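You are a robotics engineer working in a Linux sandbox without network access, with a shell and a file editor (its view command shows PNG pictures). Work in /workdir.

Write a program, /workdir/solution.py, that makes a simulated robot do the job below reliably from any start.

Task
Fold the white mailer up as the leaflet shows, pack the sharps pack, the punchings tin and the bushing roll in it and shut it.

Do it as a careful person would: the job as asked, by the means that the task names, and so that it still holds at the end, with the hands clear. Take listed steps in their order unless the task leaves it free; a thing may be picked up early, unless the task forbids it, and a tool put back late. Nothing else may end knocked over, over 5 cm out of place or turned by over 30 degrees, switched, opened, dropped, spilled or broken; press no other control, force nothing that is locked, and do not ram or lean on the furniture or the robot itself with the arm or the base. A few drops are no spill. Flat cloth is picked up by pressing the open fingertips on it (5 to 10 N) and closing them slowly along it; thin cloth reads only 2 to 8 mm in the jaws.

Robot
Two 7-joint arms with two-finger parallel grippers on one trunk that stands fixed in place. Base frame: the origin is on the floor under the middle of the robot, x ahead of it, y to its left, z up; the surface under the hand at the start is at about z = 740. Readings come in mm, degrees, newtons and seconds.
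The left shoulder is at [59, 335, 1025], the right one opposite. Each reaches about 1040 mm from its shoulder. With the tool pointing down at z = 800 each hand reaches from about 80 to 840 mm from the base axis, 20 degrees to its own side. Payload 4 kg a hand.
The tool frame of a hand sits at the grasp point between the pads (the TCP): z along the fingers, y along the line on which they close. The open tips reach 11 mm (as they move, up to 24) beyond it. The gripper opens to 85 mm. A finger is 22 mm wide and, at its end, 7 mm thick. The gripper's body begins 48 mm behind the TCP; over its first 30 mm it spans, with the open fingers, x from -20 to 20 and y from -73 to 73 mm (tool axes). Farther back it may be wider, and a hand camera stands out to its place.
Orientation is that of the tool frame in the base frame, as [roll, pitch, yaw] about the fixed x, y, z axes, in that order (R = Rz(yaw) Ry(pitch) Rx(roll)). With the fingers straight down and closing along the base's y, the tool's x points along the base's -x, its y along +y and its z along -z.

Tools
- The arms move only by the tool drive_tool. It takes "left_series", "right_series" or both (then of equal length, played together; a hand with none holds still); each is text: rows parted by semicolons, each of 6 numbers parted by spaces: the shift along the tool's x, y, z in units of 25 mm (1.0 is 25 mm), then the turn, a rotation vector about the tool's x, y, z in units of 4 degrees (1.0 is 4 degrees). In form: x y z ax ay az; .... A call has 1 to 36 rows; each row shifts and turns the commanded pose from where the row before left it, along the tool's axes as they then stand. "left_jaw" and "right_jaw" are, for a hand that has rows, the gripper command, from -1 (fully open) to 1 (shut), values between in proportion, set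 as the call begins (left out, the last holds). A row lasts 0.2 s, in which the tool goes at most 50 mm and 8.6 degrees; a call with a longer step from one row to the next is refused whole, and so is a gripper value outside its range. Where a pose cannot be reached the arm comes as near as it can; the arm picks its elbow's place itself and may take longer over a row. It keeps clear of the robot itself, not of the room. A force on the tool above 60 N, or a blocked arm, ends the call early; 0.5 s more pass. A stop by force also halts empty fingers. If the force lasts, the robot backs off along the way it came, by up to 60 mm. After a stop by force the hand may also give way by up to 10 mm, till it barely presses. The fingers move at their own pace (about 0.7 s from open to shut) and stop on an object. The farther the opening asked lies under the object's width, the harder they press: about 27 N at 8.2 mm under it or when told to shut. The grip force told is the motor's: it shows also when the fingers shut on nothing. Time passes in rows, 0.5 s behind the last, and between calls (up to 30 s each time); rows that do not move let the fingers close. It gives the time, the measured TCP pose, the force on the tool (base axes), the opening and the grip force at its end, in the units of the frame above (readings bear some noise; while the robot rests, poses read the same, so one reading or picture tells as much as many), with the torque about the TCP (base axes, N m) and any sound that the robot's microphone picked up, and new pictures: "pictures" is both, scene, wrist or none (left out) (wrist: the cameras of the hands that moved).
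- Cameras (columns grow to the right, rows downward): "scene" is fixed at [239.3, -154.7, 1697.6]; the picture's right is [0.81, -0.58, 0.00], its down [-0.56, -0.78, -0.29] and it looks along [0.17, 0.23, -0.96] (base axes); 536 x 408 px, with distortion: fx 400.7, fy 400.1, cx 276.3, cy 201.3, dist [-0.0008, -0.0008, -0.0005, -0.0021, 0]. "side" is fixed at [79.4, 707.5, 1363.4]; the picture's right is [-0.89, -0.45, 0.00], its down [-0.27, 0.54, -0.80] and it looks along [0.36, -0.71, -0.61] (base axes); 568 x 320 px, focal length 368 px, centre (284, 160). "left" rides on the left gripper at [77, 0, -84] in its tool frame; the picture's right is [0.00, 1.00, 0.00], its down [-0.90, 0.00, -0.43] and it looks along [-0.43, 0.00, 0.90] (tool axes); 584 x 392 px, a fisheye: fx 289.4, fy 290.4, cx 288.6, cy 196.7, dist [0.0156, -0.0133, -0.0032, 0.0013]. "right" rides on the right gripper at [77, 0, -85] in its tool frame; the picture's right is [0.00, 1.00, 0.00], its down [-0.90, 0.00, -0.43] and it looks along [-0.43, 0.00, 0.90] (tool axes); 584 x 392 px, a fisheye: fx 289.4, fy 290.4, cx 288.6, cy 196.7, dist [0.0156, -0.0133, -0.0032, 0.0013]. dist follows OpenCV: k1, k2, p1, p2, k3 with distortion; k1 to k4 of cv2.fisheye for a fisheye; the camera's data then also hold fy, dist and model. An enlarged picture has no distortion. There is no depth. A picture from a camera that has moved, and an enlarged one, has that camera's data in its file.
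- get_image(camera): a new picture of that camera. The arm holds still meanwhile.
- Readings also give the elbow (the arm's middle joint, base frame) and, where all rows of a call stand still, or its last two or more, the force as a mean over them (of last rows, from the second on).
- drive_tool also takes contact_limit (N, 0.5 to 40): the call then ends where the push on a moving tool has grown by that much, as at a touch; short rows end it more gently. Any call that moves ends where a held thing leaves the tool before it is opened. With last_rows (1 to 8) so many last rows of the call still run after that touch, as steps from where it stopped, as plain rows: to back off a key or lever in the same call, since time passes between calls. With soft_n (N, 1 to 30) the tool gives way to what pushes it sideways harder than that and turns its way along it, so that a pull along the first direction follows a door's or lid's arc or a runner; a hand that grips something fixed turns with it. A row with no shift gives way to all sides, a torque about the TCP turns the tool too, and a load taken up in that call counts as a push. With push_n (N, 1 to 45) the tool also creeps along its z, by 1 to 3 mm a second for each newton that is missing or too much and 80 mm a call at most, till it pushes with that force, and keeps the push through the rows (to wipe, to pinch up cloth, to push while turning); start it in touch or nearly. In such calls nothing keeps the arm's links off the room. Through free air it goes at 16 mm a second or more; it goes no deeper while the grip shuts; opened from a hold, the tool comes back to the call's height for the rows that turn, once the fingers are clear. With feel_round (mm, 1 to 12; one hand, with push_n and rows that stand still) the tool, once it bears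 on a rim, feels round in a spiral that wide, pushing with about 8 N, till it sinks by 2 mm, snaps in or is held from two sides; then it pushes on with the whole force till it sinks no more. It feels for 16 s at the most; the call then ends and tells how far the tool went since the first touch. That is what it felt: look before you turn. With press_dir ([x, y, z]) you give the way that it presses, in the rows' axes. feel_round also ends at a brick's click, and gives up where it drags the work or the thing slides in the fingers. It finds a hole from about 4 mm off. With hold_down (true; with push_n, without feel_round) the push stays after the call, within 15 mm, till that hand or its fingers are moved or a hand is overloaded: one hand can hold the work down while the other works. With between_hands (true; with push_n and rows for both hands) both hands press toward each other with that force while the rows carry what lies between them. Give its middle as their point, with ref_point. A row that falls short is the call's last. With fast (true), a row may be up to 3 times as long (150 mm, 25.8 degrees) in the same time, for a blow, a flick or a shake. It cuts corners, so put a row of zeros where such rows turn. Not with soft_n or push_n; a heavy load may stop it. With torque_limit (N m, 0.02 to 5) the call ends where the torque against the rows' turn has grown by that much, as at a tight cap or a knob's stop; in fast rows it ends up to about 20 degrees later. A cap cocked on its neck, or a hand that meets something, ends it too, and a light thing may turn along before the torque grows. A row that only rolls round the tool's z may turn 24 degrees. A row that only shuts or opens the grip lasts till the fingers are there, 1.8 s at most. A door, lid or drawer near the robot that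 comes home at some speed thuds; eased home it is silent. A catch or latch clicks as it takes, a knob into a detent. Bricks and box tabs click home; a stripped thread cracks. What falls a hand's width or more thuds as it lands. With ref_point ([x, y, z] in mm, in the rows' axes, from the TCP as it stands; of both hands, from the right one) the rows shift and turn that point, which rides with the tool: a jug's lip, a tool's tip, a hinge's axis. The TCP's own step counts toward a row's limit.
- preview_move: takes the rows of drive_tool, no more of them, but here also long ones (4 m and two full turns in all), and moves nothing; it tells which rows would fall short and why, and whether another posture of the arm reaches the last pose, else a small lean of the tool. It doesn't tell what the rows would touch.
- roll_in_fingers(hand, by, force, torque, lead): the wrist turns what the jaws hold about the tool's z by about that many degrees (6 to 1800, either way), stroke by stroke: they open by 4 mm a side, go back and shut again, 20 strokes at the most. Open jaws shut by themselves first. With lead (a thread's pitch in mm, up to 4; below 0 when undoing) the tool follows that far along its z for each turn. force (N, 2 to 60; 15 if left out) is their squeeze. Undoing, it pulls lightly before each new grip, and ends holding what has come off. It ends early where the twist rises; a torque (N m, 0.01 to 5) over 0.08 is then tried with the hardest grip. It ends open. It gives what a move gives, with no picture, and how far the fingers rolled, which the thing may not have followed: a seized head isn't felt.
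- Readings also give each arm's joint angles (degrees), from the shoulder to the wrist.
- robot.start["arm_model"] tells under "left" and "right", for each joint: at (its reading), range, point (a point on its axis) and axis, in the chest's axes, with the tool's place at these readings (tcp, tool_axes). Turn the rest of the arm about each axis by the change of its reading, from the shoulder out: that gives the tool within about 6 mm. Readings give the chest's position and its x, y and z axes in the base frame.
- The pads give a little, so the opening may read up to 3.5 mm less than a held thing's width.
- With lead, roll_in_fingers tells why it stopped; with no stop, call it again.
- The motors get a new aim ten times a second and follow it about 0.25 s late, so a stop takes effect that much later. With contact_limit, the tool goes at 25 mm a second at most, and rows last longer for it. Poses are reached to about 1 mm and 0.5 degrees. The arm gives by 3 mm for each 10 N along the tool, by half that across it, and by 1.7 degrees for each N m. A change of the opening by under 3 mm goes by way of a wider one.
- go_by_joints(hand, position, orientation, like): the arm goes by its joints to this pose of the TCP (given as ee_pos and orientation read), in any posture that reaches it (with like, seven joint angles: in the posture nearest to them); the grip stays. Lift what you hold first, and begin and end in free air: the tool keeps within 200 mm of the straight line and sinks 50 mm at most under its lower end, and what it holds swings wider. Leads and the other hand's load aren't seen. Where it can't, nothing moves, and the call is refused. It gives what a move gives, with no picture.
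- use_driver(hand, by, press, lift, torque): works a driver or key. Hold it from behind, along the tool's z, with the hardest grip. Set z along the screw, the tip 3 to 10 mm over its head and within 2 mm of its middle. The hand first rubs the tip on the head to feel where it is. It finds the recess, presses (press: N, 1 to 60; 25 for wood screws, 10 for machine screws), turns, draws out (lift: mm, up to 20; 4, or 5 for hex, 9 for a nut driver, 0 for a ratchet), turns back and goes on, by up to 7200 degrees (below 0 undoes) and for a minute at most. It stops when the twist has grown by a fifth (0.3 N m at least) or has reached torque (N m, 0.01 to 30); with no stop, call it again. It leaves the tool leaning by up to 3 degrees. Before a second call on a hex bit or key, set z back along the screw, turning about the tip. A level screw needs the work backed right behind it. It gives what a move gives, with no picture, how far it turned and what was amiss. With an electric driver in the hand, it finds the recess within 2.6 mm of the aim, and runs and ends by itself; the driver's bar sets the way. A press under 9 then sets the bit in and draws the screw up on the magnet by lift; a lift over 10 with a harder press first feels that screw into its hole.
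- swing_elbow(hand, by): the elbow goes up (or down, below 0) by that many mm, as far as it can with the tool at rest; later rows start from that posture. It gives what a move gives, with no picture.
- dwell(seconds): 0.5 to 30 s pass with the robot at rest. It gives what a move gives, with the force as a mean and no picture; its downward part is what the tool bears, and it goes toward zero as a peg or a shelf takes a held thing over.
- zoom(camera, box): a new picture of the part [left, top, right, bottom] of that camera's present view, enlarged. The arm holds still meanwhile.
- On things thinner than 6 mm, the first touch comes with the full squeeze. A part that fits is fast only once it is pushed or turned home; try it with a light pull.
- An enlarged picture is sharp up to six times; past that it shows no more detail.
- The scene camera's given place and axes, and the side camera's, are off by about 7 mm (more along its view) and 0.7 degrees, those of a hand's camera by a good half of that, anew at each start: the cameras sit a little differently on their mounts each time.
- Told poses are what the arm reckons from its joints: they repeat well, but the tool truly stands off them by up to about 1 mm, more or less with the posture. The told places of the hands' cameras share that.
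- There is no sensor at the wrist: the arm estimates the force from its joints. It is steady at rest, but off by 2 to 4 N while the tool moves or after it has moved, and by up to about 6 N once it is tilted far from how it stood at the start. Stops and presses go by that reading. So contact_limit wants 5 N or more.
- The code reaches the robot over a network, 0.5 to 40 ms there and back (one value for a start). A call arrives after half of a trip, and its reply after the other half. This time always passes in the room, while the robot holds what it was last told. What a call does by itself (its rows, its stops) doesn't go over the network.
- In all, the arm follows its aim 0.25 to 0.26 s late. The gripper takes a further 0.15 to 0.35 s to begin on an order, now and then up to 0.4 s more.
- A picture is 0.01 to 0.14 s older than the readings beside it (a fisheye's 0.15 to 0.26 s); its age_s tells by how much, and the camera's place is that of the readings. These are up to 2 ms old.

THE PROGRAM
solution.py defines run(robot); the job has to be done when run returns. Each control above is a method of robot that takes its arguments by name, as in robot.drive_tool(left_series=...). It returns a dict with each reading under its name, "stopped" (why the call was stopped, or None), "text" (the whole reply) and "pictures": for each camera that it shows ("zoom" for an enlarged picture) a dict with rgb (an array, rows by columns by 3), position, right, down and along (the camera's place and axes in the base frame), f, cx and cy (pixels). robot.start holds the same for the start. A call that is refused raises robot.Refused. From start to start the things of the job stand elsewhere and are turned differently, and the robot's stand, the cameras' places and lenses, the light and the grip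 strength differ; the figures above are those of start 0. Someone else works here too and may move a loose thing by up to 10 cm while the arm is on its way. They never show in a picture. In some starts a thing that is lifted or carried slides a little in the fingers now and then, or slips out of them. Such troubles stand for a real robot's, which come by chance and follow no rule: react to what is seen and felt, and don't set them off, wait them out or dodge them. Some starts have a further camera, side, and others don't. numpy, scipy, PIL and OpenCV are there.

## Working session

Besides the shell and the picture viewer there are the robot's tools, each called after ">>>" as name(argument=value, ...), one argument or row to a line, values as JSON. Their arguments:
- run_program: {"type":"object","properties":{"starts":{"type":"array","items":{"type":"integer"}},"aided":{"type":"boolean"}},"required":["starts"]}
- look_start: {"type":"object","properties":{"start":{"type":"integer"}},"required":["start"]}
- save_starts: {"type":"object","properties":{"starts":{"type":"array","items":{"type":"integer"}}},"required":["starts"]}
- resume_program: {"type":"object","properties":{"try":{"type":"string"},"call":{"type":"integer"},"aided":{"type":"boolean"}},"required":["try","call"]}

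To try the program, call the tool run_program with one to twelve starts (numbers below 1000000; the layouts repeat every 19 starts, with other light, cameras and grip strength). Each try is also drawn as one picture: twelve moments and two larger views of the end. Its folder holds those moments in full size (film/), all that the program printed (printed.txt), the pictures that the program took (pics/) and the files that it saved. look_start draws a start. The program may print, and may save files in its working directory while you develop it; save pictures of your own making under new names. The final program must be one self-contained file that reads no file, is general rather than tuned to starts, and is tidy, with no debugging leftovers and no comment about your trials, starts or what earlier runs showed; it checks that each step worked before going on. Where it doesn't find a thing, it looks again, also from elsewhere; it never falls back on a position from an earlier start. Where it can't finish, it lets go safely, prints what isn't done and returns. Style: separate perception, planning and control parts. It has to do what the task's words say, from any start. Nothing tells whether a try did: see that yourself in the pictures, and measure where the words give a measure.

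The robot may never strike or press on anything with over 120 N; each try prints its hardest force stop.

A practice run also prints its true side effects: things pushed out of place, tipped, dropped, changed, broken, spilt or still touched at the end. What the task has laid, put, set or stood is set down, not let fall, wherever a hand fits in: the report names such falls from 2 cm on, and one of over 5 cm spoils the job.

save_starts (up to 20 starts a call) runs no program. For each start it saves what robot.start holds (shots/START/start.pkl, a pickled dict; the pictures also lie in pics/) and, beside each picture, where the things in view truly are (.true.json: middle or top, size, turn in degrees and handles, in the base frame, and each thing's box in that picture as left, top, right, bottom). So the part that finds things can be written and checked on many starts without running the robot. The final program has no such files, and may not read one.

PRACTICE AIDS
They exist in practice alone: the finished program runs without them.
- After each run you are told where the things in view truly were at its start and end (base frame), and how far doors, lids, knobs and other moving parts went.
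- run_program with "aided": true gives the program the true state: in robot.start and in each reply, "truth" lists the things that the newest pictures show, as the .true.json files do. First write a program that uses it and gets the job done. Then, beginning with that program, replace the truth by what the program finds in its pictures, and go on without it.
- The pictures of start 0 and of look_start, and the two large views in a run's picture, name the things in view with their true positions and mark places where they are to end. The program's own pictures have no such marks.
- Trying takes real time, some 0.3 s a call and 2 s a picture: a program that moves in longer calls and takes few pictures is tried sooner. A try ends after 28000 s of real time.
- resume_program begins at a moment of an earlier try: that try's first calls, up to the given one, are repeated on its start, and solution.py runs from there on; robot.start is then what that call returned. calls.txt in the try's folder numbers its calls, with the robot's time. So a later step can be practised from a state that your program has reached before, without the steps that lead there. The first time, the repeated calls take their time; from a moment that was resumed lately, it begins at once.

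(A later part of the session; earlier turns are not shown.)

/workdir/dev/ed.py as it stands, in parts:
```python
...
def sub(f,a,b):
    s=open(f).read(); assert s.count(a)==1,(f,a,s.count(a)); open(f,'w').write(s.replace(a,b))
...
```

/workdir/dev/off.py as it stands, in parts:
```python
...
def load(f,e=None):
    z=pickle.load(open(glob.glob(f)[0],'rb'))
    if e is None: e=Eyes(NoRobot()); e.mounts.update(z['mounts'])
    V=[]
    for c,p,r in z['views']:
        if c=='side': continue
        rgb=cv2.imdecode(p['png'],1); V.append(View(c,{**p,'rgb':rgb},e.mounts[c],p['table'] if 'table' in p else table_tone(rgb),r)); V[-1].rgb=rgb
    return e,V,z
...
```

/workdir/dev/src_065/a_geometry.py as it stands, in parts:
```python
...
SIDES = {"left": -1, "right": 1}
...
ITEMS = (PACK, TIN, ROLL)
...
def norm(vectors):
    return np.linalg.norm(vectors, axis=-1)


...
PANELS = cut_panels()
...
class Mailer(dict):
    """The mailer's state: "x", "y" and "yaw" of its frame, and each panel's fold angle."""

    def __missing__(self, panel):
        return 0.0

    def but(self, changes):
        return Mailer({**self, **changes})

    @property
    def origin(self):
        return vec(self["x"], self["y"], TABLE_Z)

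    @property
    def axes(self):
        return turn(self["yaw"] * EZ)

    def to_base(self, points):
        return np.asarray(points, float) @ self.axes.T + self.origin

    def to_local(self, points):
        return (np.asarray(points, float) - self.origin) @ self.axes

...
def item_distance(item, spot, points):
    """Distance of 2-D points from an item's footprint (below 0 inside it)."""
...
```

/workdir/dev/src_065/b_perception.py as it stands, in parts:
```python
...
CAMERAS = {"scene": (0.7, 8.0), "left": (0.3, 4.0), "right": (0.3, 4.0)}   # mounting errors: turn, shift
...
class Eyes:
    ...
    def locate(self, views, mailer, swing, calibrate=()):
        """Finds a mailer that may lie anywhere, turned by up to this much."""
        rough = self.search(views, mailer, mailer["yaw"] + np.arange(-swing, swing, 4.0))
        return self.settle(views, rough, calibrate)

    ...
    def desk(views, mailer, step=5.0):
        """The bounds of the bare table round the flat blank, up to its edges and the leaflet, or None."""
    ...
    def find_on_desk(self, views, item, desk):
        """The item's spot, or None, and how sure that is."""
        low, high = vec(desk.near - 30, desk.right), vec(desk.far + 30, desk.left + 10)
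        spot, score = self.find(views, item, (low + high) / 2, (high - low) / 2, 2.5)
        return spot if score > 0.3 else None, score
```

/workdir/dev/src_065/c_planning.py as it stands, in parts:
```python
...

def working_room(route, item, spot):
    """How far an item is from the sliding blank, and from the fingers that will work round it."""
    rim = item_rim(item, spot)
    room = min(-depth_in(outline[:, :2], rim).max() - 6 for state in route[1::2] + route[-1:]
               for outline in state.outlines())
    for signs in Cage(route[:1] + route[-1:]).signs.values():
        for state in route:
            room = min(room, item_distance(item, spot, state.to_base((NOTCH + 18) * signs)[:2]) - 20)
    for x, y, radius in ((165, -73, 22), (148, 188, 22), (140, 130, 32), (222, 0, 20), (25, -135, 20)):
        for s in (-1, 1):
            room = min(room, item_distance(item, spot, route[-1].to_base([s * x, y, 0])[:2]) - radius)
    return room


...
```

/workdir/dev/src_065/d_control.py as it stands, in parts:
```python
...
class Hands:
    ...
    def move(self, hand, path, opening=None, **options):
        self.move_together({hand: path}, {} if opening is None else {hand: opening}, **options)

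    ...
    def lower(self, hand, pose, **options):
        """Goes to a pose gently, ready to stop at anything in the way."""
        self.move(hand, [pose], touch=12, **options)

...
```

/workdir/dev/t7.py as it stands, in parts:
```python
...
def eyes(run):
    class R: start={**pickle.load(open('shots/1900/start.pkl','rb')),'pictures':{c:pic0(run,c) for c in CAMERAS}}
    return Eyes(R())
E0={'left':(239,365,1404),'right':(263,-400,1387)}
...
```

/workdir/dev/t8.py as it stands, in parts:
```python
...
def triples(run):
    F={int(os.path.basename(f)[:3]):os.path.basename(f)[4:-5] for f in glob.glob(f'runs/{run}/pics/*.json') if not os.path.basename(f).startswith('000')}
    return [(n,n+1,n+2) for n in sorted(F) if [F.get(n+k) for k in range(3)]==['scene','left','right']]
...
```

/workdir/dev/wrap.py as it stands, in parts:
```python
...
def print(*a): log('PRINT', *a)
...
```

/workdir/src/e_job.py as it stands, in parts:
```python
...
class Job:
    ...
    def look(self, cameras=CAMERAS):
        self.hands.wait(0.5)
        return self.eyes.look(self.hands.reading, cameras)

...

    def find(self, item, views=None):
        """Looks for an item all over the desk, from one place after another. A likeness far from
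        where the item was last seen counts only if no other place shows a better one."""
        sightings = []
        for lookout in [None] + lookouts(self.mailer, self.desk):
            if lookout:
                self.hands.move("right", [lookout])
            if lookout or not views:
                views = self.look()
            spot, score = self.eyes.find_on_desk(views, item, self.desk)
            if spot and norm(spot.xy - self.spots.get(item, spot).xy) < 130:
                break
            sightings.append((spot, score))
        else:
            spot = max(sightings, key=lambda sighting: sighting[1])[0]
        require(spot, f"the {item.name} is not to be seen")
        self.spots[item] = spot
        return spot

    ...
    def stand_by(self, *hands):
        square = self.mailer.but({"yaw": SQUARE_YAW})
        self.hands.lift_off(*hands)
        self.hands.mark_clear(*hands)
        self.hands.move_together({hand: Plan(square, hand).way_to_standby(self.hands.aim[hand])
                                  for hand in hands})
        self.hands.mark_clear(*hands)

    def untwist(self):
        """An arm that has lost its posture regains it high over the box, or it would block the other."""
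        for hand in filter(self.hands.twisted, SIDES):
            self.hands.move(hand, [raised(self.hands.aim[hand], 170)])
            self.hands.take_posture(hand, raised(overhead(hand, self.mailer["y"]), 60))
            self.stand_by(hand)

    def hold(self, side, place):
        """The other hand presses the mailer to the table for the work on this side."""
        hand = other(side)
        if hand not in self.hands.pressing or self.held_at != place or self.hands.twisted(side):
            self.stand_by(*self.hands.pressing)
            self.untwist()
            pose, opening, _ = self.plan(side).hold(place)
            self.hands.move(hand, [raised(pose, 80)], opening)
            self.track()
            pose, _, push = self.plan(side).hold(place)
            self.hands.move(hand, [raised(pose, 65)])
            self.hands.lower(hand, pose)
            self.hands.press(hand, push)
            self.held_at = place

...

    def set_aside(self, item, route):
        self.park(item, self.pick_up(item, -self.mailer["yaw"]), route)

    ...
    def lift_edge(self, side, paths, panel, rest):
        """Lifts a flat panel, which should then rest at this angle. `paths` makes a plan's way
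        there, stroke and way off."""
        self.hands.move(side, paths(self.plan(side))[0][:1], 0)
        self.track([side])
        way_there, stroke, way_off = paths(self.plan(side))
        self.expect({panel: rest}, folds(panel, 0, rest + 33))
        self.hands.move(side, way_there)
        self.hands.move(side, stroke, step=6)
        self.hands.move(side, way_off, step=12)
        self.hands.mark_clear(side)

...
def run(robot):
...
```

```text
truly, at the end (base frame, mm): white mailer middle [380.0, 154.0, 741.0], turned -89.0 degrees; sharps pack middle [413.0, 154.0, 751.0], turned -89.0 degrees; white mailer inside top [384.0, 155.0, 743.0], turned -89.0 degrees; punchings tin middle [362.0, 201.0, 752.0], turned -95.0 degrees; bushing roll middle [366.0, 132.0, 751.0], turned 62.0 degrees; white mailer right wall top middle [382.0, 64.0, 800.0], turned to 89.7 degrees (shut 90.0, open 0.0); white mailer left wall top middle [378.0, 245.0, 799.0], turned to 92.8 degrees (shut 90.0, open 0.0); white mailer right front ear middle [347.0, 64.0, 771.0], turned to 89.5 degrees (shut 90.0, open 0.0); white mailer right outer wall middle [382.0, 61.0, 771.0], turned to 89.5 degrees (shut 90.0, open 0.0); white mailer left outer wall middle [378.0, 248.0, 771.0], turned to 89.5 degrees (shut 90.0, open 0.0); white mailer left front ear middle [344.0, 244.0, 771.0], turned to 89.5 degrees (shut 90.0, open 0.0); white mailer right inner wall middle [382.0, 68.0, 771.0], turned to 89.6 degrees (shut 90.0, open 0.0); white mailer right lid wing middle [383.0, 75.0, 777.0], turned to 96.3 degrees (shut 90.0, open 0.0); white mailer left inner wall middle [378.0, 241.0, 771.0], turned to 86.5 degrees (shut 90.0, open 0.0); white mailer left lid wing middle [380.0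, 235.0, 777.0], turned to 93.6 degrees (shut 90.0, open 0.0); white mailer right back ear middle [415.0, 65.0, 769.0], turned to 89.5 degrees (shut 90.0, open 0.0)
truly, parts that move: white mailer right inner wall turns from 90 (shut) to 0 (open) degrees: 0 at the start, 0 to 109.3 on the way, 89.6 at the end; white mailer back wall turns from 90 (shut) to 0 (open) degrees: -0 at the start, -0 to 157.3 on the way, 89.5 at the end; white mailer right wall top turns from 90 (shut) to 0 (open) degrees: 0 at the start, -1.2 to 99.2 on the way, 89.7 at the end; white mailer right back ear turns from 90 (shut) to 0 (open) degrees: 0 at the start, -66.3 to 157.8 on the way, 89.5 at the end; white mailer lid turns from 90 (shut) to 0 (open) degrees: -0 at the start, -64.3 to 91.7 on the way, 91.7 at the end; white mailer left back ear turns from 90 (shut) to 0 (open) degrees: 0 at the start, -36.1 to 156.7 on the way, 89.5 at the end; white mailer right outer wall turns from 90 (shut) to 0 (open) degrees: -0 at the start, -0 to 90.5 on the way, 89.5 at the end; white mailer left outer wall turns from 90 (shut) to 0 (open) degrees: -0 at the start, -0 to 90.5 on the way, 89.5 at the end
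The mailer is folded, packed and shut.

start 585: the program ran to its end; ended at 824 s after 561 calls; force stops 0; side effects: none; picture: runs/068_start585/film.png
truly, at the start (base frame, mm): white mailer middle [485.0, 4.0, 741.0], turned -27.0 degrees; sharps pack middle [689.0, -244.0, 748.0], turned -179.0 degrees; white mailer inside top [487.0, 7.0, 743.0], turned -27.0 degrees; punchings tin middle [387.0, -170.0, 749.0], turned 72.0 degrees; bushing roll middle [341.0, -241.0, 748.0], turned 88.0 degrees; care kit case middle [467.0, -395.0, 754.0], turned -90.0 degrees; white mailer left outer wall middle [376.0, 60.0, 741.0], turned to -0.0 degrees (shut 90.0, open 0.0); white mailer left wall top middle [347.0, 75.0, 741.0], turned to 0.0 degrees (shut 90.0, open 0.0); white mailer left inner wall middle [319.0, 89.0, 741.0], turned to 0.0 degrees (shut 90.0, open 0.0); white mailer left front ear middle [342.0, -20.0, 741.0], turned to -0.0 degrees (shut 90.0, open 0.0); white mailer left back ear middle [421.0, 134.0, 741.0], turned to 0.0 degrees (shut 90.0, open 0.0); white mailer right front ear middle [548.0, -127.0, 741.0], turned to -0.0 degrees (shut 90.0, open 0.0); white mailer front wall middle [444.0, -74.0, 741.0], turned to 0.0 degrees (shut 90.0, open 0.0); white mailer back wall middle [525.0, 82.0, 741.0], turned to -0.0 degrees (shut 90.0, open 0.0); white mailer left lid wing middle [474.0, 207.0, 741.0], turned to 0.0 degrees (shut 90.0, open 0.0); white mailer right inner wall middle [650.0, -82.0, 741.0], turned to 0.0 degrees (shut 90.0, open 0.0)
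truly, at the end (base frame, mm): white mailer middle [411.0, 102.0, 741.0], turned -90.0 degrees; sharps pack middle [441.0, 101.0, 751.0], turned -89.0 degrees; white mailer inside top [415.0, 102.0, 743.0], turned -90.0 degrees; punchings tin middle [395.0, 150.0, 752.0], turned 80.0 degrees; bushing roll middle [395.0, 79.0, 751.0], turned 124.0 degrees; white mailer right wall top middle [412.0, 12.0, 800.0], turned to 90.3 degrees (shut 90.0, open 0.0); white mailer left wall top middle [411.0, 192.0, 799.0], turned to 93.0 degrees (shut 90.0, open 0.0); white mailer right front ear middle [378.0, 12.0, 770.0], turned to 89.5 degrees (shut 90.0, open 0.0); white mailer right outer wall middle [412.0, 8.0, 771.0], turned to 89.5 degrees (shut 90.0, open 0.0); white mailer left outer wall middle [411.0, 196.0, 771.0], turned to 89.5 degrees (shut 90.0, open 0.0); white mailer right inner wall middle [412.0, 16.0, 771.0], turned to 89.0 degrees (shut 90.0, open 0.0); white mailer left front ear middle [378.0, 192.0, 770.0], turned to 89.5 degrees (shut 90.0, open 0.0); white mailer right lid wing middle [413.0, 21.0, 777.0], turned to 93.5 degrees (shut 90.0, open 0.0); white mailer left inner wall middle [411.0, 188.0, 771.0], turned to 86.2 degrees (shut 90.0, open 0.0); white mailer left lid wing middle [412.0, 183.0, 777.0], turned to 93.4 degrees (shut 90.0, open 0.0); white mailer right back ear middle [445.0, 12.0, 769.0], turned to 89.5 degrees (shut 90.0, open 0.0)
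truly, parts that move: white mailer left outer wall turns from 90 (shut) to 0 (open) degrees: -0 at the start, -0 to 90.5 on the way, 89.5 at the end; white mailer left wall top turns from 90 (shut) to 0 (open) degrees: 0 at the start, -0.7 to 99.5 on the way, 93 at the end; white mailer left inner wall turns from 90 (shut) to 0 (open) degrees: 0 at the start, 0 to 108.9 on the way, 86.2 at the end; white mailer left front ear turns from 90 (shut) to 0 (open) degrees: -0 at the start, -44.9 to 156.8 on the way, 89.5 at the end; white mailer left back ear turns from 90 (shut) to 0 (open) degrees: 0 at the start, -34.5 to 156 on the way, 89.5 at the end; white mailer right front ear turns from 90 (shut) to 0 (open) degrees: -0 at the start, -44.9 to 160.2 on the way, 89.5 at the end; white mailer front wall turns from 90 (shut) to 0 (open) degrees: 0 at the start, 0 to 151 on the way, 89 at the end; white mailer back wall turns from 90 (shut) to 0 (open) degrees: -0 at the start, -0 to 156.6 on the way, 89.8 at the end
The mailer is folded, packed and shut.

start 588: the program ran to its end; ended at 812 s after 555 calls; force stops 0; side effects: none; picture: runs/068_start588/film.png
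truly, at the start (base frame, mm): white mailer middle [344.0, 129.0, 741.0], turned -82.0 degrees; sharps pack middle [633.0, -184.0, 748.0], turned -159.0 degrees; white mailer inside top [348.0, 129.0, 743.0], turned -82.0 degrees; punchings tin middle [358.0, -193.0, 749.0], turned 99.0 degrees; bushing roll middle [458.0, -164.0, 748.0], turned -117.0 degrees; white mailer lid middle [517.0, 152.0, 741.0], turned to -0.0 degrees (shut 90.0, open 0.0); white mailer left lid wing middle [504.0, 254.0, 741.0], turned to 0.0 degrees (shut 90.0, open 0.0); white mailer tuck flap middle [599.0, 163.0, 741.0], turned to -0.0 degrees (shut 90.0, open 0.0); white mailer back wall middle [431.0, 140.0, 741.0], turned to -0.0 degrees (shut 90.0, open 0.0); white mailer right lid wing middle [532.0, 50.0, 741.0], turned to 0.0 degrees (shut 90.0, open 0.0); white mailer left back ear middle [414.0, 255.0, 741.0], turned to 0.0 degrees (shut 90.0, open 0.0); leaflet middle [777.0, 136.0, 873.0], turned -92.0 degrees; white mailer right back ear middle [445.0, 25.0, 741.0], turned to 0.0 degrees (shut 90.0, open 0.0); white mailer left outer wall middle [328.0, 250.0, 741.0], turned to -0.0 degrees (shut 90.0, open 0.0); care kit case middle [417.0, -345.0, 754.0], turned -90.0 degrees; white mailer left wall top middle [323.0, 282.0, 741.0], turned to 0.0 degrees (shut 90.0, open 0.0)
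truly, at the end (base frame, mm): white mailer middle [380.0, 115.0, 741.0], turned -89.0 degrees; sharps pack middle [412.0, 116.0, 751.0], turned -88.0 degrees; white mailer inside top [384.0, 115.0, 743.0], turned -89.0 degrees; punchings tin middle [362.0, 162.0, 752.0], turned 154.0 degrees; bushing roll middle [364.0, 91.0, 751.0], turned -104.0 degrees; white mailer right wall top middle [382.0, 25.0, 800.0], turned to 89.2 degrees (shut 90.0, open 0.0); white mailer left wall top middle [378.0, 205.0, 799.0], turned to 92.9 degrees (shut 90.0, open 0.0); white mailer right front ear middle [348.0, 24.0, 770.0], turned to 89.5 degrees (shut 90.0, open 0.0); white mailer right outer wall middle [382.0, 22.0, 771.0], turned to 89.5 degrees (shut 90.0, open 0.0); white mailer left outer wall middle [378.0, 209.0, 771.0], turned to 89.5 degrees (shut 90.0, open 0.0); white mailer left front ear middle [345.0, 205.0, 770.0], turned to 89.5 degrees (shut 90.0, open 0.0); white mailer right inner wall middle [382.0, 29.0, 771.0], turned to 90.0 degrees (shut 90.0, open 0.0); white mailer right lid wing middle [381.0, 35.0, 776.0], turned to 96.0 degrees (shut 90.0, open 0.0); white mailer left inner wall middle [378.0, 201.0, 771.0], turned to 86.4 degrees (shut 90.0, open 0.0); white mailer left lid wing middle [378.0, 196.0, 776.0], turned to 92.7 degrees (shut 90.0, open 0.0); white mailer left back ear middle [410.0, 206.0, 769.0], turned to 89.5 degrees (shut 90.0, open 0.0)
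truly, parts that move: white mailer lid turns from 90 (shut) to 0 (open) degrees: -0 at the start, -65.2 to 90.5 on the way, 90.4 at the end; white mailer left lid wing turns from 90 (shut) to 0 (open) degrees: 0 at the start, 0 to 159.3 on the way, 92.7 at the end; white mailer tuck flap turns from 90 (shut) to 0 (open) degrees: -0 at the start, -0 to 103.9 on the way, 89.1 at the end; white mailer back wall turns from 90 (shut) to 0 (open) degrees: -0 at the start, -0 to 158.2 on the way, 91.3 at the end; white mailer right lid wing turns from 90 (shut) to 0 (open) degrees: 0 at the start, -0.3 to 164.7 on the way, 96 at the end; white mailer left back ear turns from 90 (shut) to 0 (open) degrees: 0 at the start, -38.3 to 154.6 on the way, 89.5 at the end; white mailer right back ear turns from 90 (shut) to 0 (open) degrees: 0 at the start, -69.4 to 155.9 on the way, 89.5 at the end; white mailer left outer wall turns from 90 (shut) to 0 (open) degrees: -0 at the start, -0 to 90.4 on the way, 89.5 at the end
The mailer is folded, packed and shut.

start 764: the program ran to its end; ended at 772 s after 559 calls; force stops 1, the hardest at 60 N; side effects: none; picture: runs/068_start764/film.png
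truly, at the start (base frame, mm): white mailer middle [319.0, 162.0, 741.0], turned -64.0 degrees; sharps pack middle [500.0, -91.0, 748.0], turned -3.0 degrees; white mailer inside top [323.0, 164.0, 743.0], turned -64.0 degrees; punchings tin middle [576.0, 47.0, 749.0], turned -41.0 degrees; bushing roll middle [611.0, -81.0, 748.0], turned -70.0 degrees; small cleaner bottle middle [487.0, -450.0, 786.0], turned -90.0 degrees; care kit case middle [417.0, -245.0, 754.0], turned -90.0 degrees; polish bottle middle [497.0, -540.0, 791.0], turned -90.0 degrees; white mailer left lid wing middle [431.0, 333.0, 741.0], turned to 0.0 degrees (shut 90.0, open 0.0); humidity gauge middle [347.0, -450.0, 755.0], turned -90.0 degrees; white mailer lid middle [476.0, 239.0, 741.0], turned to -0.0 degrees (shut 90.0, open 0.0); oil bottle middle [392.0, -535.0, 780.0], turned -90.0 degrees; white mailer left back ear middle [346.0, 305.0, 741.0], turned to 0.0 degrees (shut 90.0, open 0.0); white mailer tuck flap middle [550.0, 276.0, 741.0], turned to -0.0 degrees (shut 90.0, open 0.0); white mailer back wall middle [398.0, 201.0, 741.0], turned to -0.0 degrees (shut 90.0, open 0.0); white mailer left outer wall middle [265.0, 272.0, 741.0], turned to -0.0 degrees (shut 90.0, open 0.0)
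truly, at the end (base frame, mm): white mailer middle [374.0, 146.0, 741.0], turned -89.0 degrees; sharps pack middle [405.0, 148.0, 751.0], turned 99.0 degrees; white mailer inside top [378.0, 146.0, 743.0], turned -89.0 degrees; punchings tin middle [269.0, -27.0, 764.0], turned -104.0 degrees; bushing roll middle [611.0, -81.0, 748.0], turned -70.0 degrees; white mailer right wall top middle [376.0, 56.0, 799.0], turned to 91.6 degrees (shut 90.0, open 0.0); white mailer left wall top middle [372.0, 236.0, 799.0], turned to 93.2 degrees (shut 90.0, open 0.0); white mailer right front ear middle [343.0, 55.0, 770.0], turned to 89.5 degrees (shut 90.0, open 0.0); white mailer right outer wall middle [376.0, 53.0, 771.0], turned to 89.5 degrees (shut 90.0, open 0.0); white mailer left outer wall middle [372.0, 240.0, 771.0], turned to 89.5 degrees (shut 90.0, open 0.0); white mailer left front ear middle [339.0, 236.0, 770.0], turned to 89.5 degrees (shut 90.0, open 0.0); white mailer right inner wall middle [376.0, 60.0, 771.0], turned to 87.7 degrees (shut 90.0, open 0.0); white mailer left inner wall middle [372.0, 233.0, 771.0], turned to 86.1 degrees (shut 90.0, open 0.0); white mailer left lid wing middle [450.0, 229.0, 860.0], turned to 92.7 degrees (shut 90.0, open 0.0); white mailer left back ear middle [406.0, 237.0, 770.0], turned to 89.5 degrees (shut 90.0, open 0.0); white mailer right back ear middle [410.0, 57.0, 770.0], turned to 89.5 degrees (shut 90.0, open 0.0)
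truly, parts that move: white mailer left lid wing turns from 90 (shut) to 0 (open) degrees: 0 at the start, 0 to 159.5 on the way, 92.7 at the end; white mailer lid turns from 90 (shut) to 0 (open) degrees: -0 at the start, -65.9 to -0 on the way, -33.3 at the end; white mailer left back ear turns from 90 (shut) to 0 (open) degrees: 0 at the start, -38.8 to 156.5 on the way, 89.5 at the end; white mailer tuck flap turns from 90 (shut) to 0 (open) degrees: -0 at the start, -0.1 to 48.7 on the way, 48.4 at the end; white mailer back wall turns from 90 (shut) to 0 (open) degrees: -0 at the start, -0.1 to 158.5 on the way, 88 at the end; white mailer left outer wall turns from 90 (shut) to 0 (open) degrees: -0 at the start, -0 to 90.4 on the way, 89.5 at the end; white mailer right inner wall turns from 90 (shut) to 0 (open) degrees: 0 at the start, 0 to 110 on the way, 87.7 at the end; white mailer right wall top turns from 90 (shut) to 0 (open) degrees: 0 at the start, -1 to 99.6 on the way, 91.6 at the end
Could not roll and lock the right side: an arm met something (stopped in row 5 (right hand): the force on the tool passed its limit at 60 N (the readings are from after the stop); the commanded pose is now the measured one)
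Could not pack the punchings tin: the punchings tin is not to be seen
Could not pack the punchings tin: the punchings tin is not to be seen
Could not pack the punchings tin: the punchings tin is not to be seen
Could not pack the punchings tin: the punchings tin is not to be seen
Not done: pack the punchings tin; pack the bushing roll; shut the lid

start 766: the program ran to its end; ended at 878 s after 599 calls; force stops 0; side effects: none; picture: runs/068_start766/film.png
truly, at the start (base frame, mm): white mailer middle [445.0, 15.0, 741.0], turned -83.0 degrees; sharps pack middle [455.0, -265.0, 748.0], turned -119.0 degrees; white mailer inside top [449.0, 15.0, 743.0], turned -83.0 degrees; punchings tin middle [337.0, -213.0, 749.0], turned -15.0 degrees; bushing roll middle [562.0, -224.0, 748.0], turned 79.0 degrees; white mailer left back ear middle [518.0, 140.0, 741.0], turned to 0.0 degrees (shut 90.0, open 0.0); white mailer back wall middle [533.0, 25.0, 741.0], turned to -0.0 degrees (shut 90.0, open 0.0); white mailer left lid wing middle [608.0, 138.0, 741.0], turned to 0.0 degrees (shut 90.0, open 0.0); white mailer left outer wall middle [431.0, 137.0, 741.0], turned to -0.0 degrees (shut 90.0, open 0.0); white mailer lid middle [619.0, 35.0, 741.0], turned to -0.0 degrees (shut 90.0, open 0.0); white mailer left wall top middle [428.0, 169.0, 741.0], turned to 0.0 degrees (shut 90.0, open 0.0); white mailer left inner wall middle [424.0, 200.0, 741.0], turned to 0.0 degrees (shut 90.0, open 0.0); white mailer tuck flap middle [701.0, 44.0, 741.0], turned to -0.0 degrees (shut 90.0, open 0.0); white mailer left front ear middle [346.0, 120.0, 741.0], turned to -0.0 degrees (shut 90.0, open 0.0); white mailer right back ear middle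 [545.0, -90.0, 741.0], turned to 0.0 degrees (shut 90.0, open 0.0); white mailer right lid wing middle [632.0, -68.0, 741.0], turned to 0.0 degrees (shut 90.0, open 0.0)
truly, at the end (base frame, mm): white mailer middle [426.0, 52.0, 741.0], turned -90.0 degrees; sharps pack middle [459.0, 51.0, 751.0], turned -90.0 degrees; white mailer inside top [430.0, 52.0, 743.0], turned -90.0 degrees; punchings tin middle [411.0, 100.0, 752.0], turned -8.0 degrees; bushing roll middle [409.0, 30.0, 751.0], turned 100.0 degrees; white mailer right wall top middle [426.0, -38.0, 799.0], turned to 92.5 degrees (shut 90.0, open 0.0); white mailer left wall top middle [426.0, 142.0, 799.0], turned to 91.0 degrees (shut 90.0, open 0.0); white mailer right outer wall middle [426.0, -41.0, 771.0], turned to 89.5 degrees (shut 90.0, open 0.0); white mailer right front ear middle [393.0, -38.0, 770.0], turned to 89.5 degrees (shut 90.0, open 0.0); white mailer left outer wall middle [426.0, 146.0, 771.0], turned to 89.5 degrees (shut 90.0, open 0.0); white mailer left front ear middle [393.0, 142.0, 770.0], turned to 89.5 degrees (shut 90.0, open 0.0); white mailer right inner wall middle [426.0, -34.0, 771.0], turned to 86.8 degrees (shut 90.0, open 0.0); white mailer right lid wing middle [427.0, -28.0, 777.0], turned to 94.1 degrees (shut 90.0, open 0.0); white mailer left inner wall middle [426.0, 139.0, 771.0], turned to 88.3 degrees (shut 90.0, open 0.0); white mailer left lid wing middle [427.0, 132.0, 777.0], turned to 95.4 degrees (shut 90.0, open 0.0); white mailer right back ear middle [459.0, -38.0, 769.0], turned to 89.5 degrees (shut 90.0, open 0.0)
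truly, parts that move: white mailer left back ear turns from 90 (shut) to 0 (open) degrees: 0 at the start, -39.1 to 156.4 on the way, 89.5 at the end; white mailer back wall turns from 90 (shut) to 0 (open) degrees: -0 at the start, -0 to 158.6 on the way, 89.7 at the end; white mailer left lid wing turns from 90 (shut) to 0 (open) degrees: 0 at the start, 0 to 163.8 on the way, 95.4 at the end; white mailer left outer wall turns from 90 (shut) to 0 (open) degrees: -0 at the start, -0 to 90.5 on the way, 89.5 at the end; white mailer lid turns from 90 (shut) to 0 (open) degrees: -0 at the start, -65.9 to 91.6 on the way, 91.6 at the end; white mailer left wall top turns from 90 (shut) to 0 (open) degrees: 0 at the start, -1.8 to 99.6 on the way, 91 at the end; white mailer left inner wall turns from 90 (shut) to 0 (open) degrees: 0 at the start, 0 to 110.2 on the way, 88.3 at the end; white mailer tuck flap turns from 90 (shut) to 0 (open) degrees: -0 at the start, -0.1 to 106.1 on the way, 87.8 at the end
Could not shut the lid: it did not stay down
The mailer is folded, packed and shut.

start 768: the program ran to its end; ended at 800 s after 546 calls; force stops 0; side effects: none; picture: runs/068_start768/film.png
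truly, at the start (base frame, mm): white mailer middle [360.0, 107.0, 741.0], turned -103.0 degrees; sharps pack middle [584.0, -197.0, 748.0], turned 155.0 degrees; white mailer inside top [364.0, 106.0, 743.0], turned -103.0 degrees; punchings tin middle [461.0, -174.0, 749.0], turned 123.0 degrees; bushing roll middle [331.0, -191.0, 748.0], turned 127.0 degrees; care kit case middle [467.0, -395.0, 754.0], turned -90.0 degrees; white mailer left back ear middle [471.0, 200.0, 741.0], turned to 0.0 degrees (shut 90.0, open 0.0); white mailer right lid wing middle [508.0, -33.0, 741.0], turned to 0.0 degrees (shut 90.0, open 0.0); white mailer left outer wall middle [388.0, 226.0, 741.0], turned to -0.0 degrees (shut 90.0, open 0.0); white mailer back wall middle [446.0, 87.0, 741.0], turned to -0.0 degrees (shut 90.0, open 0.0); white mailer left wall top middle [396.0, 258.0, 741.0], turned to 0.0 degrees (shut 90.0, open 0.0); white mailer right back ear middle [419.0, -26.0, 741.0], turned to 0.0 degrees (shut 90.0, open 0.0); white mailer left inner wall middle [403.0, 289.0, 741.0], turned to 0.0 degrees (shut 90.0, open 0.0); white mailer left lid wing middle [555.0, 168.0, 741.0], turned to 0.0 degrees (shut 90.0, open 0.0); white mailer left front ear middle [302.0, 240.0, 741.0], turned to -0.0 degrees (shut 90.0, open 0.0); white mailer lid middle [530.0, 67.0, 741.0], turned to -0.0 degrees (shut 90.0, open 0.0)
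truly, at the end (base frame, mm): white mailer middle [402.0, 106.0, 741.0], turned -91.0 degrees; sharps pack middle [433.0, 103.0, 751.0], turned 88.0 degrees; white mailer inside top [406.0, 105.0, 743.0], turned -91.0 degrees; punchings tin middle [385.0, 154.0, 752.0], turned 134.0 degrees; bushing roll middle [384.0, 82.0, 751.0], turned 133.0 degrees; white mailer right wall top middle [399.0, 15.0, 799.0], turned to 90.5 degrees (shut 90.0, open 0.0); white mailer left wall top middle [404.0, 196.0, 799.0], turned to 92.0 degrees (shut 90.0, open 0.0); white mailer right outer wall middle [399.0, 12.0, 771.0], turned to 89.5 degrees (shut 90.0, open 0.0); white mailer left front ear middle [370.0, 197.0, 770.0], turned to 89.5 degrees (shut 90.0, open 0.0); white mailer right front ear middle [365.0, 16.0, 770.0], turned to 89.5 degrees (shut 90.0, open 0.0); white mailer left outer wall middle [404.0, 199.0, 771.0], turned to 89.5 degrees (shut 90.0, open 0.0); white mailer right inner wall middle [399.0, 19.0, 771.0], turned to 88.8 degrees (shut 90.0, open 0.0); white mailer right lid wing middle [401.0, 25.0, 777.0], turned to 93.7 degrees (shut 90.0, open 0.0); white mailer left inner wall middle [404.0, 192.0, 771.0], turned to 87.3 degrees (shut 90.0, open 0.0); white mailer left lid wing middle [405.0, 186.0, 777.0], turned to 93.0 degrees (shut 90.0, open 0.0); white mailer right back ear middle [433.0, 15.0, 770.0], turned to 89.5 degrees (shut 90.0, open 0.0)
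truly, parts that move: white mailer left back ear turns from 90 (shut) to 0 (open) degrees: 0 at the start, -70 to 158.1 on the way, 89.5 at the end; white mailer right lid wing turns from 90 (shut) to 0 (open) degrees: 0 at the start, 0 to 160.7 on the way, 93.7 at the end; white mailer left outer wall turns from 90 (shut) to 0 (open) degrees: -0 at the start, -0 to 90.5 on the way, 89.5 at the end; white mailer back wall turns from 90 (shut) to 0 (open) degrees: -0 at the start, -0 to 158.4 on the way, 88.9 at the end; white mailer left wall top turns from 90 (shut) to 0 (open) degrees: 0 at the start, -1.5 to 99.2 on the way, 92 at the end; white mailer right back ear turns from 90 (shut) to 0 (open) degrees: 0 at the start, -70 to 155.5 on the way, 89.5 at the end; white mailer left inner wall turns from 90 (shut) to 0 (open) degrees: 0 at the start, 0 to 110 on the way, 87.3 at the end; white mailer left lid wing turns from 90 (shut) to 0 (open) degrees: 0 at the start, -0.2 to 160.3 on the way, 93 at the end
The mailer is folded, packed and shut.

start 771: the program ran to its end; ended at 844 s after 568 calls; force stops 0; side effects: none; picture: runs/068_start771/film.png
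truly, at the start (base frame, mm): white mailer middle [402.0, 73.0, 741.0], turned -73.0 degrees; sharps pack middle [559.0, -151.0, 748.0], turned -101.0 degrees; white mailer inside top [405.0, 74.0, 743.0], turned -73.0 degrees; punchings tin middle [357.0, -168.0, 749.0], turned -164.0 degrees; bushing roll middle [642.0, -177.0, 748.0], turned -127.0 degrees; white mailer left lid wing middle [539.0, 224.0, 741.0], turned to 0.0 degrees (shut 90.0, open 0.0); white mailer left back ear middle [450.0, 210.0, 741.0], turned to 0.0 degrees (shut 90.0, open 0.0); white mailer lid middle [568.0, 125.0, 741.0], turned to -0.0 degrees (shut 90.0, open 0.0); white mailer back wall middle [486.0, 99.0, 741.0], turned to -0.0 degrees (shut 90.0, open 0.0); white mailer tuck flap middle [647.0, 149.0, 741.0], turned to -0.0 degrees (shut 90.0, open 0.0); white mailer left outer wall middle [365.0, 190.0, 741.0], turned to -0.0 degrees (shut 90.0, open 0.0); white mailer left wall top middle [356.0, 221.0, 741.0], turned to 0.0 degrees (shut 90.0, open 0.0); care kit case middle [467.0, -345.0, 754.0], turned -90.0 degrees; white mailer left inner wall middle [346.0, 251.0, 741.0], turned to 0.0 degrees (shut 90.0, open 0.0); white mailer right lid wing middle [600.0, 26.0, 741.0], turned to 0.0 degrees (shut 90.0, open 0.0); white mailer right back ear middle [519.0, -12.0, 741.0], turned to 0.0 degrees (shut 90.0, open 0.0)
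truly, at the end (base frame, mm): white mailer middle [400.0, 117.0, 741.0], turned -89.0 degrees; sharps pack middle [431.0, 117.0, 751.0], turned -89.0 degrees; white mailer inside top [404.0, 117.0, 743.0], turned -89.0 degrees; punchings tin middle [383.0, 162.0, 752.0], turned -157.0 degrees; bushing roll middle [381.0, 94.0, 751.0], turned -106.0 degrees; white mailer right wall top middle [402.0, 26.0, 799.0], turned to 92.4 degrees (shut 90.0, open 0.0); white mailer left wall top middle [398.0, 207.0, 800.0], turned to 89.9 degrees (shut 90.0, open 0.0); white mailer right front ear middle [369.0, 26.0, 770.0], turned to 89.5 degrees (shut 90.0, open 0.0); white mailer right outer wall middle [402.0, 23.0, 771.0], turned to 89.5 degrees (shut 90.0, open 0.0); white mailer left outer wall middle [398.0, 210.0, 771.0], turned to 89.5 degrees (shut 90.0, open 0.0); white mailer left front ear middle [365.0, 206.0, 770.0], turned to 89.5 degrees (shut 90.0, open 0.0); white mailer right inner wall middle [402.0, 30.0, 771.0], turned to 86.9 degrees (shut 90.0, open 0.0); white mailer right lid wing middle [401.0, 36.0, 777.0], turned to 93.1 degrees (shut 90.0, open 0.0); white mailer left inner wall middle [398.0, 203.0, 771.0], turned to 89.4 degrees (shut 90.0, open 0.0); white mailer left lid wing middle [398.0, 197.0, 777.0], turned to 93.2 degrees (shut 90.0, open 0.0); white mailer left back ear middle [430.0, 207.0, 769.0], turned to 89.5 degrees (shut 90.0, open 0.0)
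truly, parts that move: white mailer left lid wing turns from 90 (shut) to 0 (open) degrees: 0 at the start, 0 to 160.4 on the way, 93.2 at the end; white mailer left back ear turns from 90 (shut) to 0 (open) degrees: 0 at the start, -37.2 to 156.6 on the way, 89.5 at the end; white mailer lid turns from 90 (shut) to 0 (open) degrees: -0 at the start, -64.9 to 89.6 on the way, 89.6 at the end; white mailer back wall turns from 90 (shut) to 0 (open) degrees: -0 at the start, -0 to 157.8 on the way, 91.3 at the end; white mailer tuck flap turns from 90 (shut) to 0 (open) degrees: -0 at the start, -0 to 106.4 on the way, 90 at the end; white mailer left outer wall turns from 90 (shut) to 0 (open) degrees: -0 at the start, -0 to 90.5 on the way, 89.5 at the end; white mailer left wall top turns from 90 (shut) to 0 (open) degrees: 0 at the start, 0 to 99.7 on the way, 89.9 at the end; white mailer left inner wall turns from 90 (shut) to 0 (open) degrees: 0 at the start, 0 to 108.9 on the way, 89.4 at the end
The mailer is folded, packed and shut.
```

View /workdir/runs/068_start764/film.png

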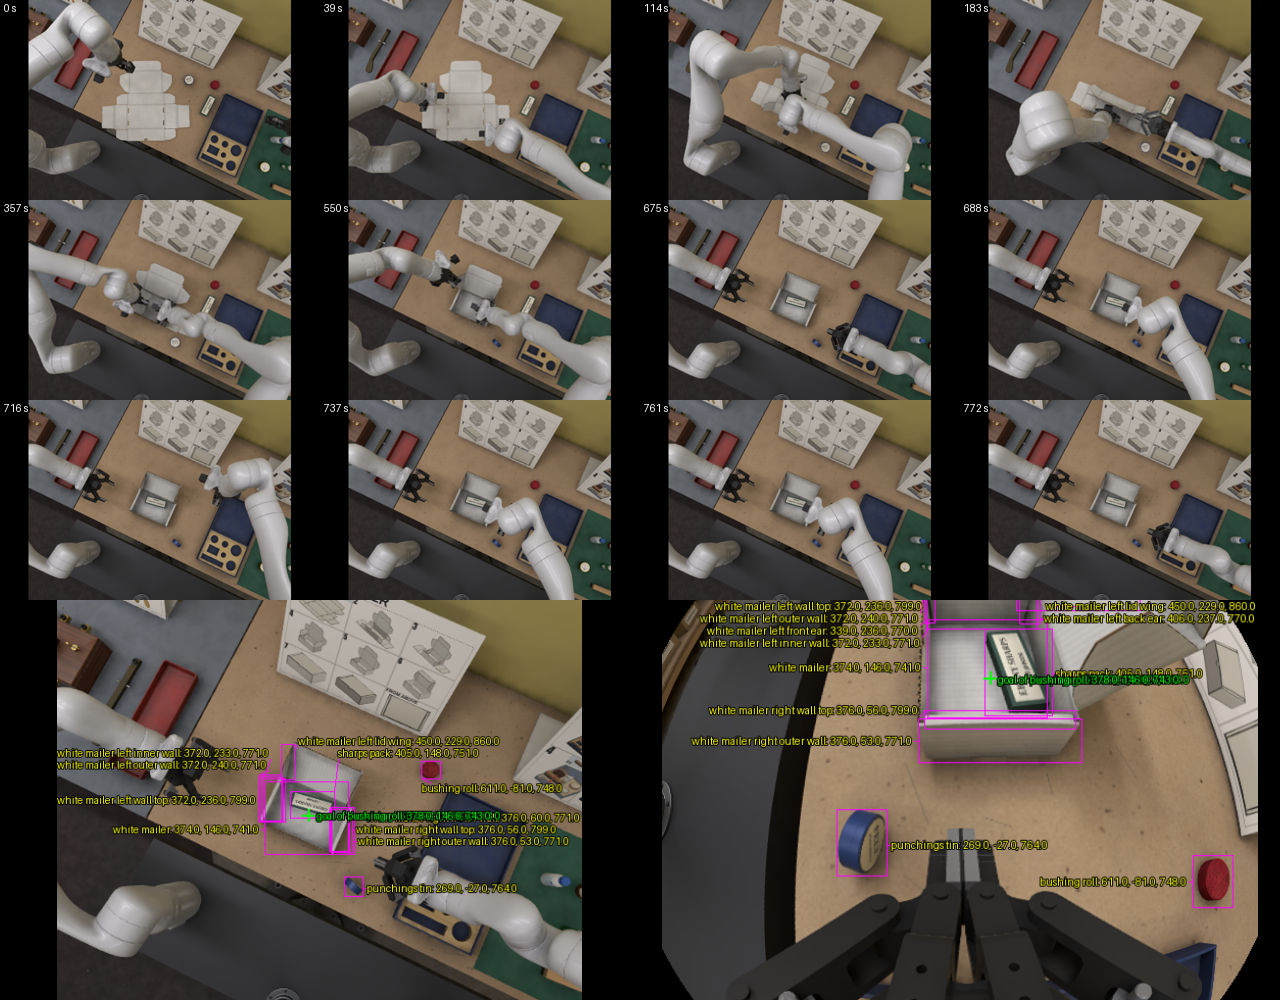

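```bash
cd /workdir; cp solution.py dev/solution_068.py; cp -r src dev/src_068; sed -n 236,302p src/c_planning.py
```

```text
    def inner_finger(self, point, lean=0.0, opening=0.0, behind_pad=0.0, across=0.0):
        """Places the tip of the finger nearer the box's middle, with the jaws across the wall."""
        ref = vec(across, opening / 2 + behind_pad, tip_depth(opening))
        return self.pose(point, tool(270, lean), ref)

    def shoulder_lift(self, push):
        """Lifts the outer wall by the step in its edge; lifted by its end, only the inner wall
        would bend. Gives the way there, the stroke and the way off."""
        def at(*point):
            return self.inner_finger(point, behind_pad=FINGER_Y, across=-FINGER_X)

        step, radius = FLOOR_X + WALL, WALL - push
        stroke = [at(160, -62, -0.5), at(158, -53, -0.7), at(step, -53, -0.9), at(step - push, -53, -1.8)]
        stroke += [at(FLOOR_X + radius * cos(a), -53, (WALL - 3) * sin(a)) for a in range(4, 53, 4)]
        way_off = [at(138, -62, 39), at(150, -85, 44), at(190, -85, 80), self.over_side()]
        return [self.over_side(), at(160, -65, 40), at(160, -65, 8)], stroke, way_off

    @staticmethod
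    def on_inner_wall(outer, rolled, radius):
        """A point on the inner wall's face, with the outer wall up and the rest rolled this far."""
        def along(angle):
            return vec(cos(angle), 0, sin(angle))

        return (vec(FLOOR_X, 0, HALF_CARD) + WALL * along(outer) + WALL_TOP * along(outer + rolled / 2)
                + radius * along(outer + rolled) + HALF_CARD * along(outer + rolled - 90))

    def side_raise(self):
        """The shut fingers go under the lifted side and bend it up farther."""
        def at(point, lean=45):
            return self.inner_finger(point, lean, behind_pad=FINGER_Y)

        start = np.clip(self.mailer[f"{self.side} outer wall"], 13, 20)
        arc = [self.on_inner_wall(a, 0, INNER_WALL) - (10, 0, 13) for a in np.linspace(start, 66, 7)]
        way_there = [at((225, 0, 70)), at((224, 0, arc[0][2] + 8)), at((212, 0, arc[0][2] - 3))]
        return way_there, [at(p) for p in arc], [at(self.on_inner_wall(a, 0, 35), 40) for a in (60, 45)]

    def side_roll(self, opening):
        """The open jaws stand the side up and roll its inner wall over the ears, to level."""
        keys = [(35, 0, 30), (45, 0, 26), (60, 0, 26), (75, 0, 26), (90, 0, 26), (90, 15, 26),
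                (90, 30, 26), (90, 45, 26), (90, 55, 30), (90, 65, 35), (90, 72, 40)]
        path = [self.inner_finger(self.on_inner_wall(*key), 30, opening, FINGER_Y) for key in keys]
        return path + [self.inner_finger(self.on_inner_wall(90, rolled, 35), lean, opening)
                       for rolled, lean in ((82, 28), (92, 28), (100, 24))]

    def side_regrip(self, opening):
        """The open jaws take a rolled side that has sprung out and stand it up again."""
        start = self.mailer[f"{self.side} outer wall"]
        path = [self.inner_finger(self.on_inner_wall(outer, 100, 35), 114 - outer, opening)
                for outer in np.linspace(np.clip(start, 45, 85), 90, 6)]
        return [backed(path[0], 50)] + path

    def side_close(self):
        """Openings and poses at which the jaws, astride the wall, close its two halves."""
        stages = []
        for rolled, lean in ((112, 16), (124, 8), (136, 2), (148, 0)):
            point = self.on_inner_wall(90, rolled, 36)
            opening = (FLOOR_X + HALF_CARD - point[0]) / cos(lean)
            stages.append((opening, self.inner_finger(point - EX, lean, opening)))
        return stages + [(23, self.astride(23, 24))]

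    def astride(self, opening, height):
        return self.inner_finger((FLOOR_X + HALF_CARD - opening, 0, height), 0, opening)

    def over_tabs(self):
        return self.pose((88.5, 0, WALL + 2 * HALF_CARD + HOVER), tool(270))
```

```bash
cd /workdir; sed -n '/^class Mailer/,/def outlines/p' src/a_geometry.py | head -32; cat > /tmp/e3.py <<'EOF'
exec(open('/workdir/dev/ed.py').read())
sub(C,'''def working_room(route, item, spot):''','''def finger_room(mailer, item, spot):
    """How far an item is from where the fingers have yet to come down to fold the mailer."""
    room = np.inf
    for side, s in SIDES.items():
        for panel, x, y, radius in (("front wall", 25, -135, 20), ("back wall", 148, 188, 22),
                                    (f"{side} back ear", 140, 130, 32),
                                    (f"{side} outer wall", 165, -73, 22), (f"{side} outer wall", 222, 0, 20)):
            if mailer[panel] < 45:
                room = min(room, item_distance(item, spot, mailer.to_base([s * x, y, 0])[:2]) - radius)
    return room


def working_room(route, item, spot):''')
sub(C,'''    for x, y, radius in ((165, -73, 22), (148, 188, 22), (140, 130, 32), (222, 0, 20), (25, -135, 20)):
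        for s in (-1, 1):
            room = min(room, item_distance(item, spot, route[-1].to_base([s * x, y, 0])[:2]) - radius)
    return room
''','''    return min(room, finger_room(route[-1].flat, item, spot))
''')
sub(A,'''    @property
    def origin(self):''','''    @property
    def flat(self):
        return self.but(dict.fromkeys(PANELS, 0.0))

    @property
    def origin(self):''')
sub(E,'''            self.untwist()
            pose, opening, _ =''','''            self.untwist()
            if self.mailer[f"{side} outer wall"] < 45:
                self.clear_way(side)
            pose, opening, _ =''')
sub(E,'''    def set_aside(self, item, route):''','''    def clear_way(self, side):
        """Sets aside what has since come to lie where the fingers are to work on this side."""
        views = self.look([side])
        for item in ITEMS:
            spot, _ = self.eyes.find_on_desk(views, item, self.desk)
            if self.plausible(item, spot) and finger_room(self.mailer, item, spot) < -3:
                self.spots[item] = spot
                self.set_aside(item, [self.mailer.flat])
                self.stand_by("right")

    def set_aside(self, item, route):''')
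sub(E,'''    def find(self, item, views=None):''','''    def plausible(self, item, spot):
        """Whether an item may well have been shifted to this spot since it was last seen."""
        return spot and norm(spot.xy - self.spots.get(item, spot).xy) < 130

    def find(self, item, views=None):''')
sub(E,'''            if spot and norm(spot.xy - self.spots.get(item, spot).xy) < 130:
''','''            if self.plausible(item, spot):
''')
sub(E,'''        self.hands.move(side, way_there)
        self.hands.move(side, stroke, step=6)''','''        self.hands.move(side, way_there[:-1])
        self.hands.lower(side, way_there[-1])
        self.hands.move(side, stroke, step=6)''')
EOF
python /tmp/e3.py; cat > dev/t11.py <<'EOF'
exec(open('/workdir/dev/t8.py').read().split("def one")[0])
def one(run):
    e=eyes(run); T=triples(run); W=dict(left=85,right=85)
    V0=views(e,run,T[0],E0,W); V1=views(e,run,T[1],E0,W)
    f=e.locate(V1,Mailer(x=500),180,CAMERAS); d=e.desk(V0+V1,f.mailer)
    F={int(os.path.basename(f)[:3]):os.path.basename(f)[4:-5] for f in glob.glob(f'runs/{run}/pics/*.json')}
    S=[n for n in sorted(F) if 45<n<330 and F[n]=='right' and F.get(n-1)=='left' and abs(json.load(open(f'runs/{run}/pics/{n:03d}_right.json'))['along'][1]-.287)<.03]
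    o={i:[] for i in ITEMS}
    for n in S if run[-3:]=='764' else S[:-1:2]:
        V=views(e,run,(n-1,n),{'left':(200,750,1150),'right':(250,-650,1250)},dict(left=0,right=0))[1:]
        for i in ITEMS:
            p,s=e.find_on_desk(V,i,d)
            if p and (not o[i] or norm(o[i][-1][1]-p.xy)>8): o[i].append((n,p.xy,s))
    return run[-3:]+(str(S) if run[-3:]=='764' else '')+' '+' | '.join(' '.join('#%d %d,%d:%.2f'%(n,*p,s) for n,p,s in o[i]) for i in ITEMS)
if __name__=='__main__':
    from multiprocessing import Pool
    cv2.setNumThreads(1)
    with Pool(2) as p:
        for o in p.imap(one,[os.path.basename(r) for r in sorted(glob.glob('runs/06[68]_*'))]): print(o,flush=True)
EOF
time OMP_NUM_THREADS=1 timeout 200 python dev/t11.py 2>&1 | tail -26
```

```text
class Mailer(dict):
    """The mailer's state: "x", "y" and "yaw" of its frame, and each panel's fold angle."""

    def __missing__(self, panel):
        return 0.0

    def but(self, changes):
        return Mailer({**self, **changes})

    @property
    def origin(self):
        return vec(self["x"], self["y"], TABLE_Z)

    @property
    def axes(self):
        return turn(self["yaw"] * EZ)

    def to_base(self, points):
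        return np.asarray(points, float) @ self.axes.T + self.origin

    def to_local(self, points):
        return (np.asarray(points, float) - self.origin) @ self.axes

    def placements(self):
        """For each panel, the rotation and shift that take it from the flat cut to the base frame."""
        placed = {None: (self.axes, self.origin)}
        for name, panel in PANELS.items():
            rotation, shift = placed[panel.parent]
            folded = rotation @ turn(self[name] * panel.axis)
            placed[name] = folded, shift + (rotation - folded) @ panel.hinge
        del placed[None]
        return placed
388 #51 582,-195:0.66 |  | 
570 #52 565,-110:0.40 |  | 
572  |  | 
574 #56 497,-90:0.59 |  | #56 610,-80:0.64
575 #51 682,-167:0.35 |  | 
576  |  | #51 562,-220:0.38
578 #50 587,-195:0.47 |  | 
580  |  | #52 655,-145:0.60
581 #51 555,-150:0.53 |  | #51 637,-175:0.62
583  | #57 565,-95:0.61 | 
586  |  | #51 650,-232:0.60
587  |  | 
571  |  | #56 592,-47:0.70
573 #52 565,-70:0.67 |  | 
577 #52 585,-87:0.74 |  | 
579  | #88 605,-50:0.60 | 
582  |  | #52 565,-157:0.65
584  |  | 
585  |  | 
588 #52 632,-180:0.45 |  | 
764[57, 68, 97, 104, 159, 177, 190, 282, 303] #57 497,-85:0.64 | #57 267,-70:0.38 #190 267,-17:0.66 | #57 607,-75:0.64
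766  |  | 
768 #52 582,-195:0.52 |  | 
771 #52 555,-150:0.46 |  | #52 630,-172:0.65
real	0m47.183s
user	1m31.274s
sys	0m0.797s
```

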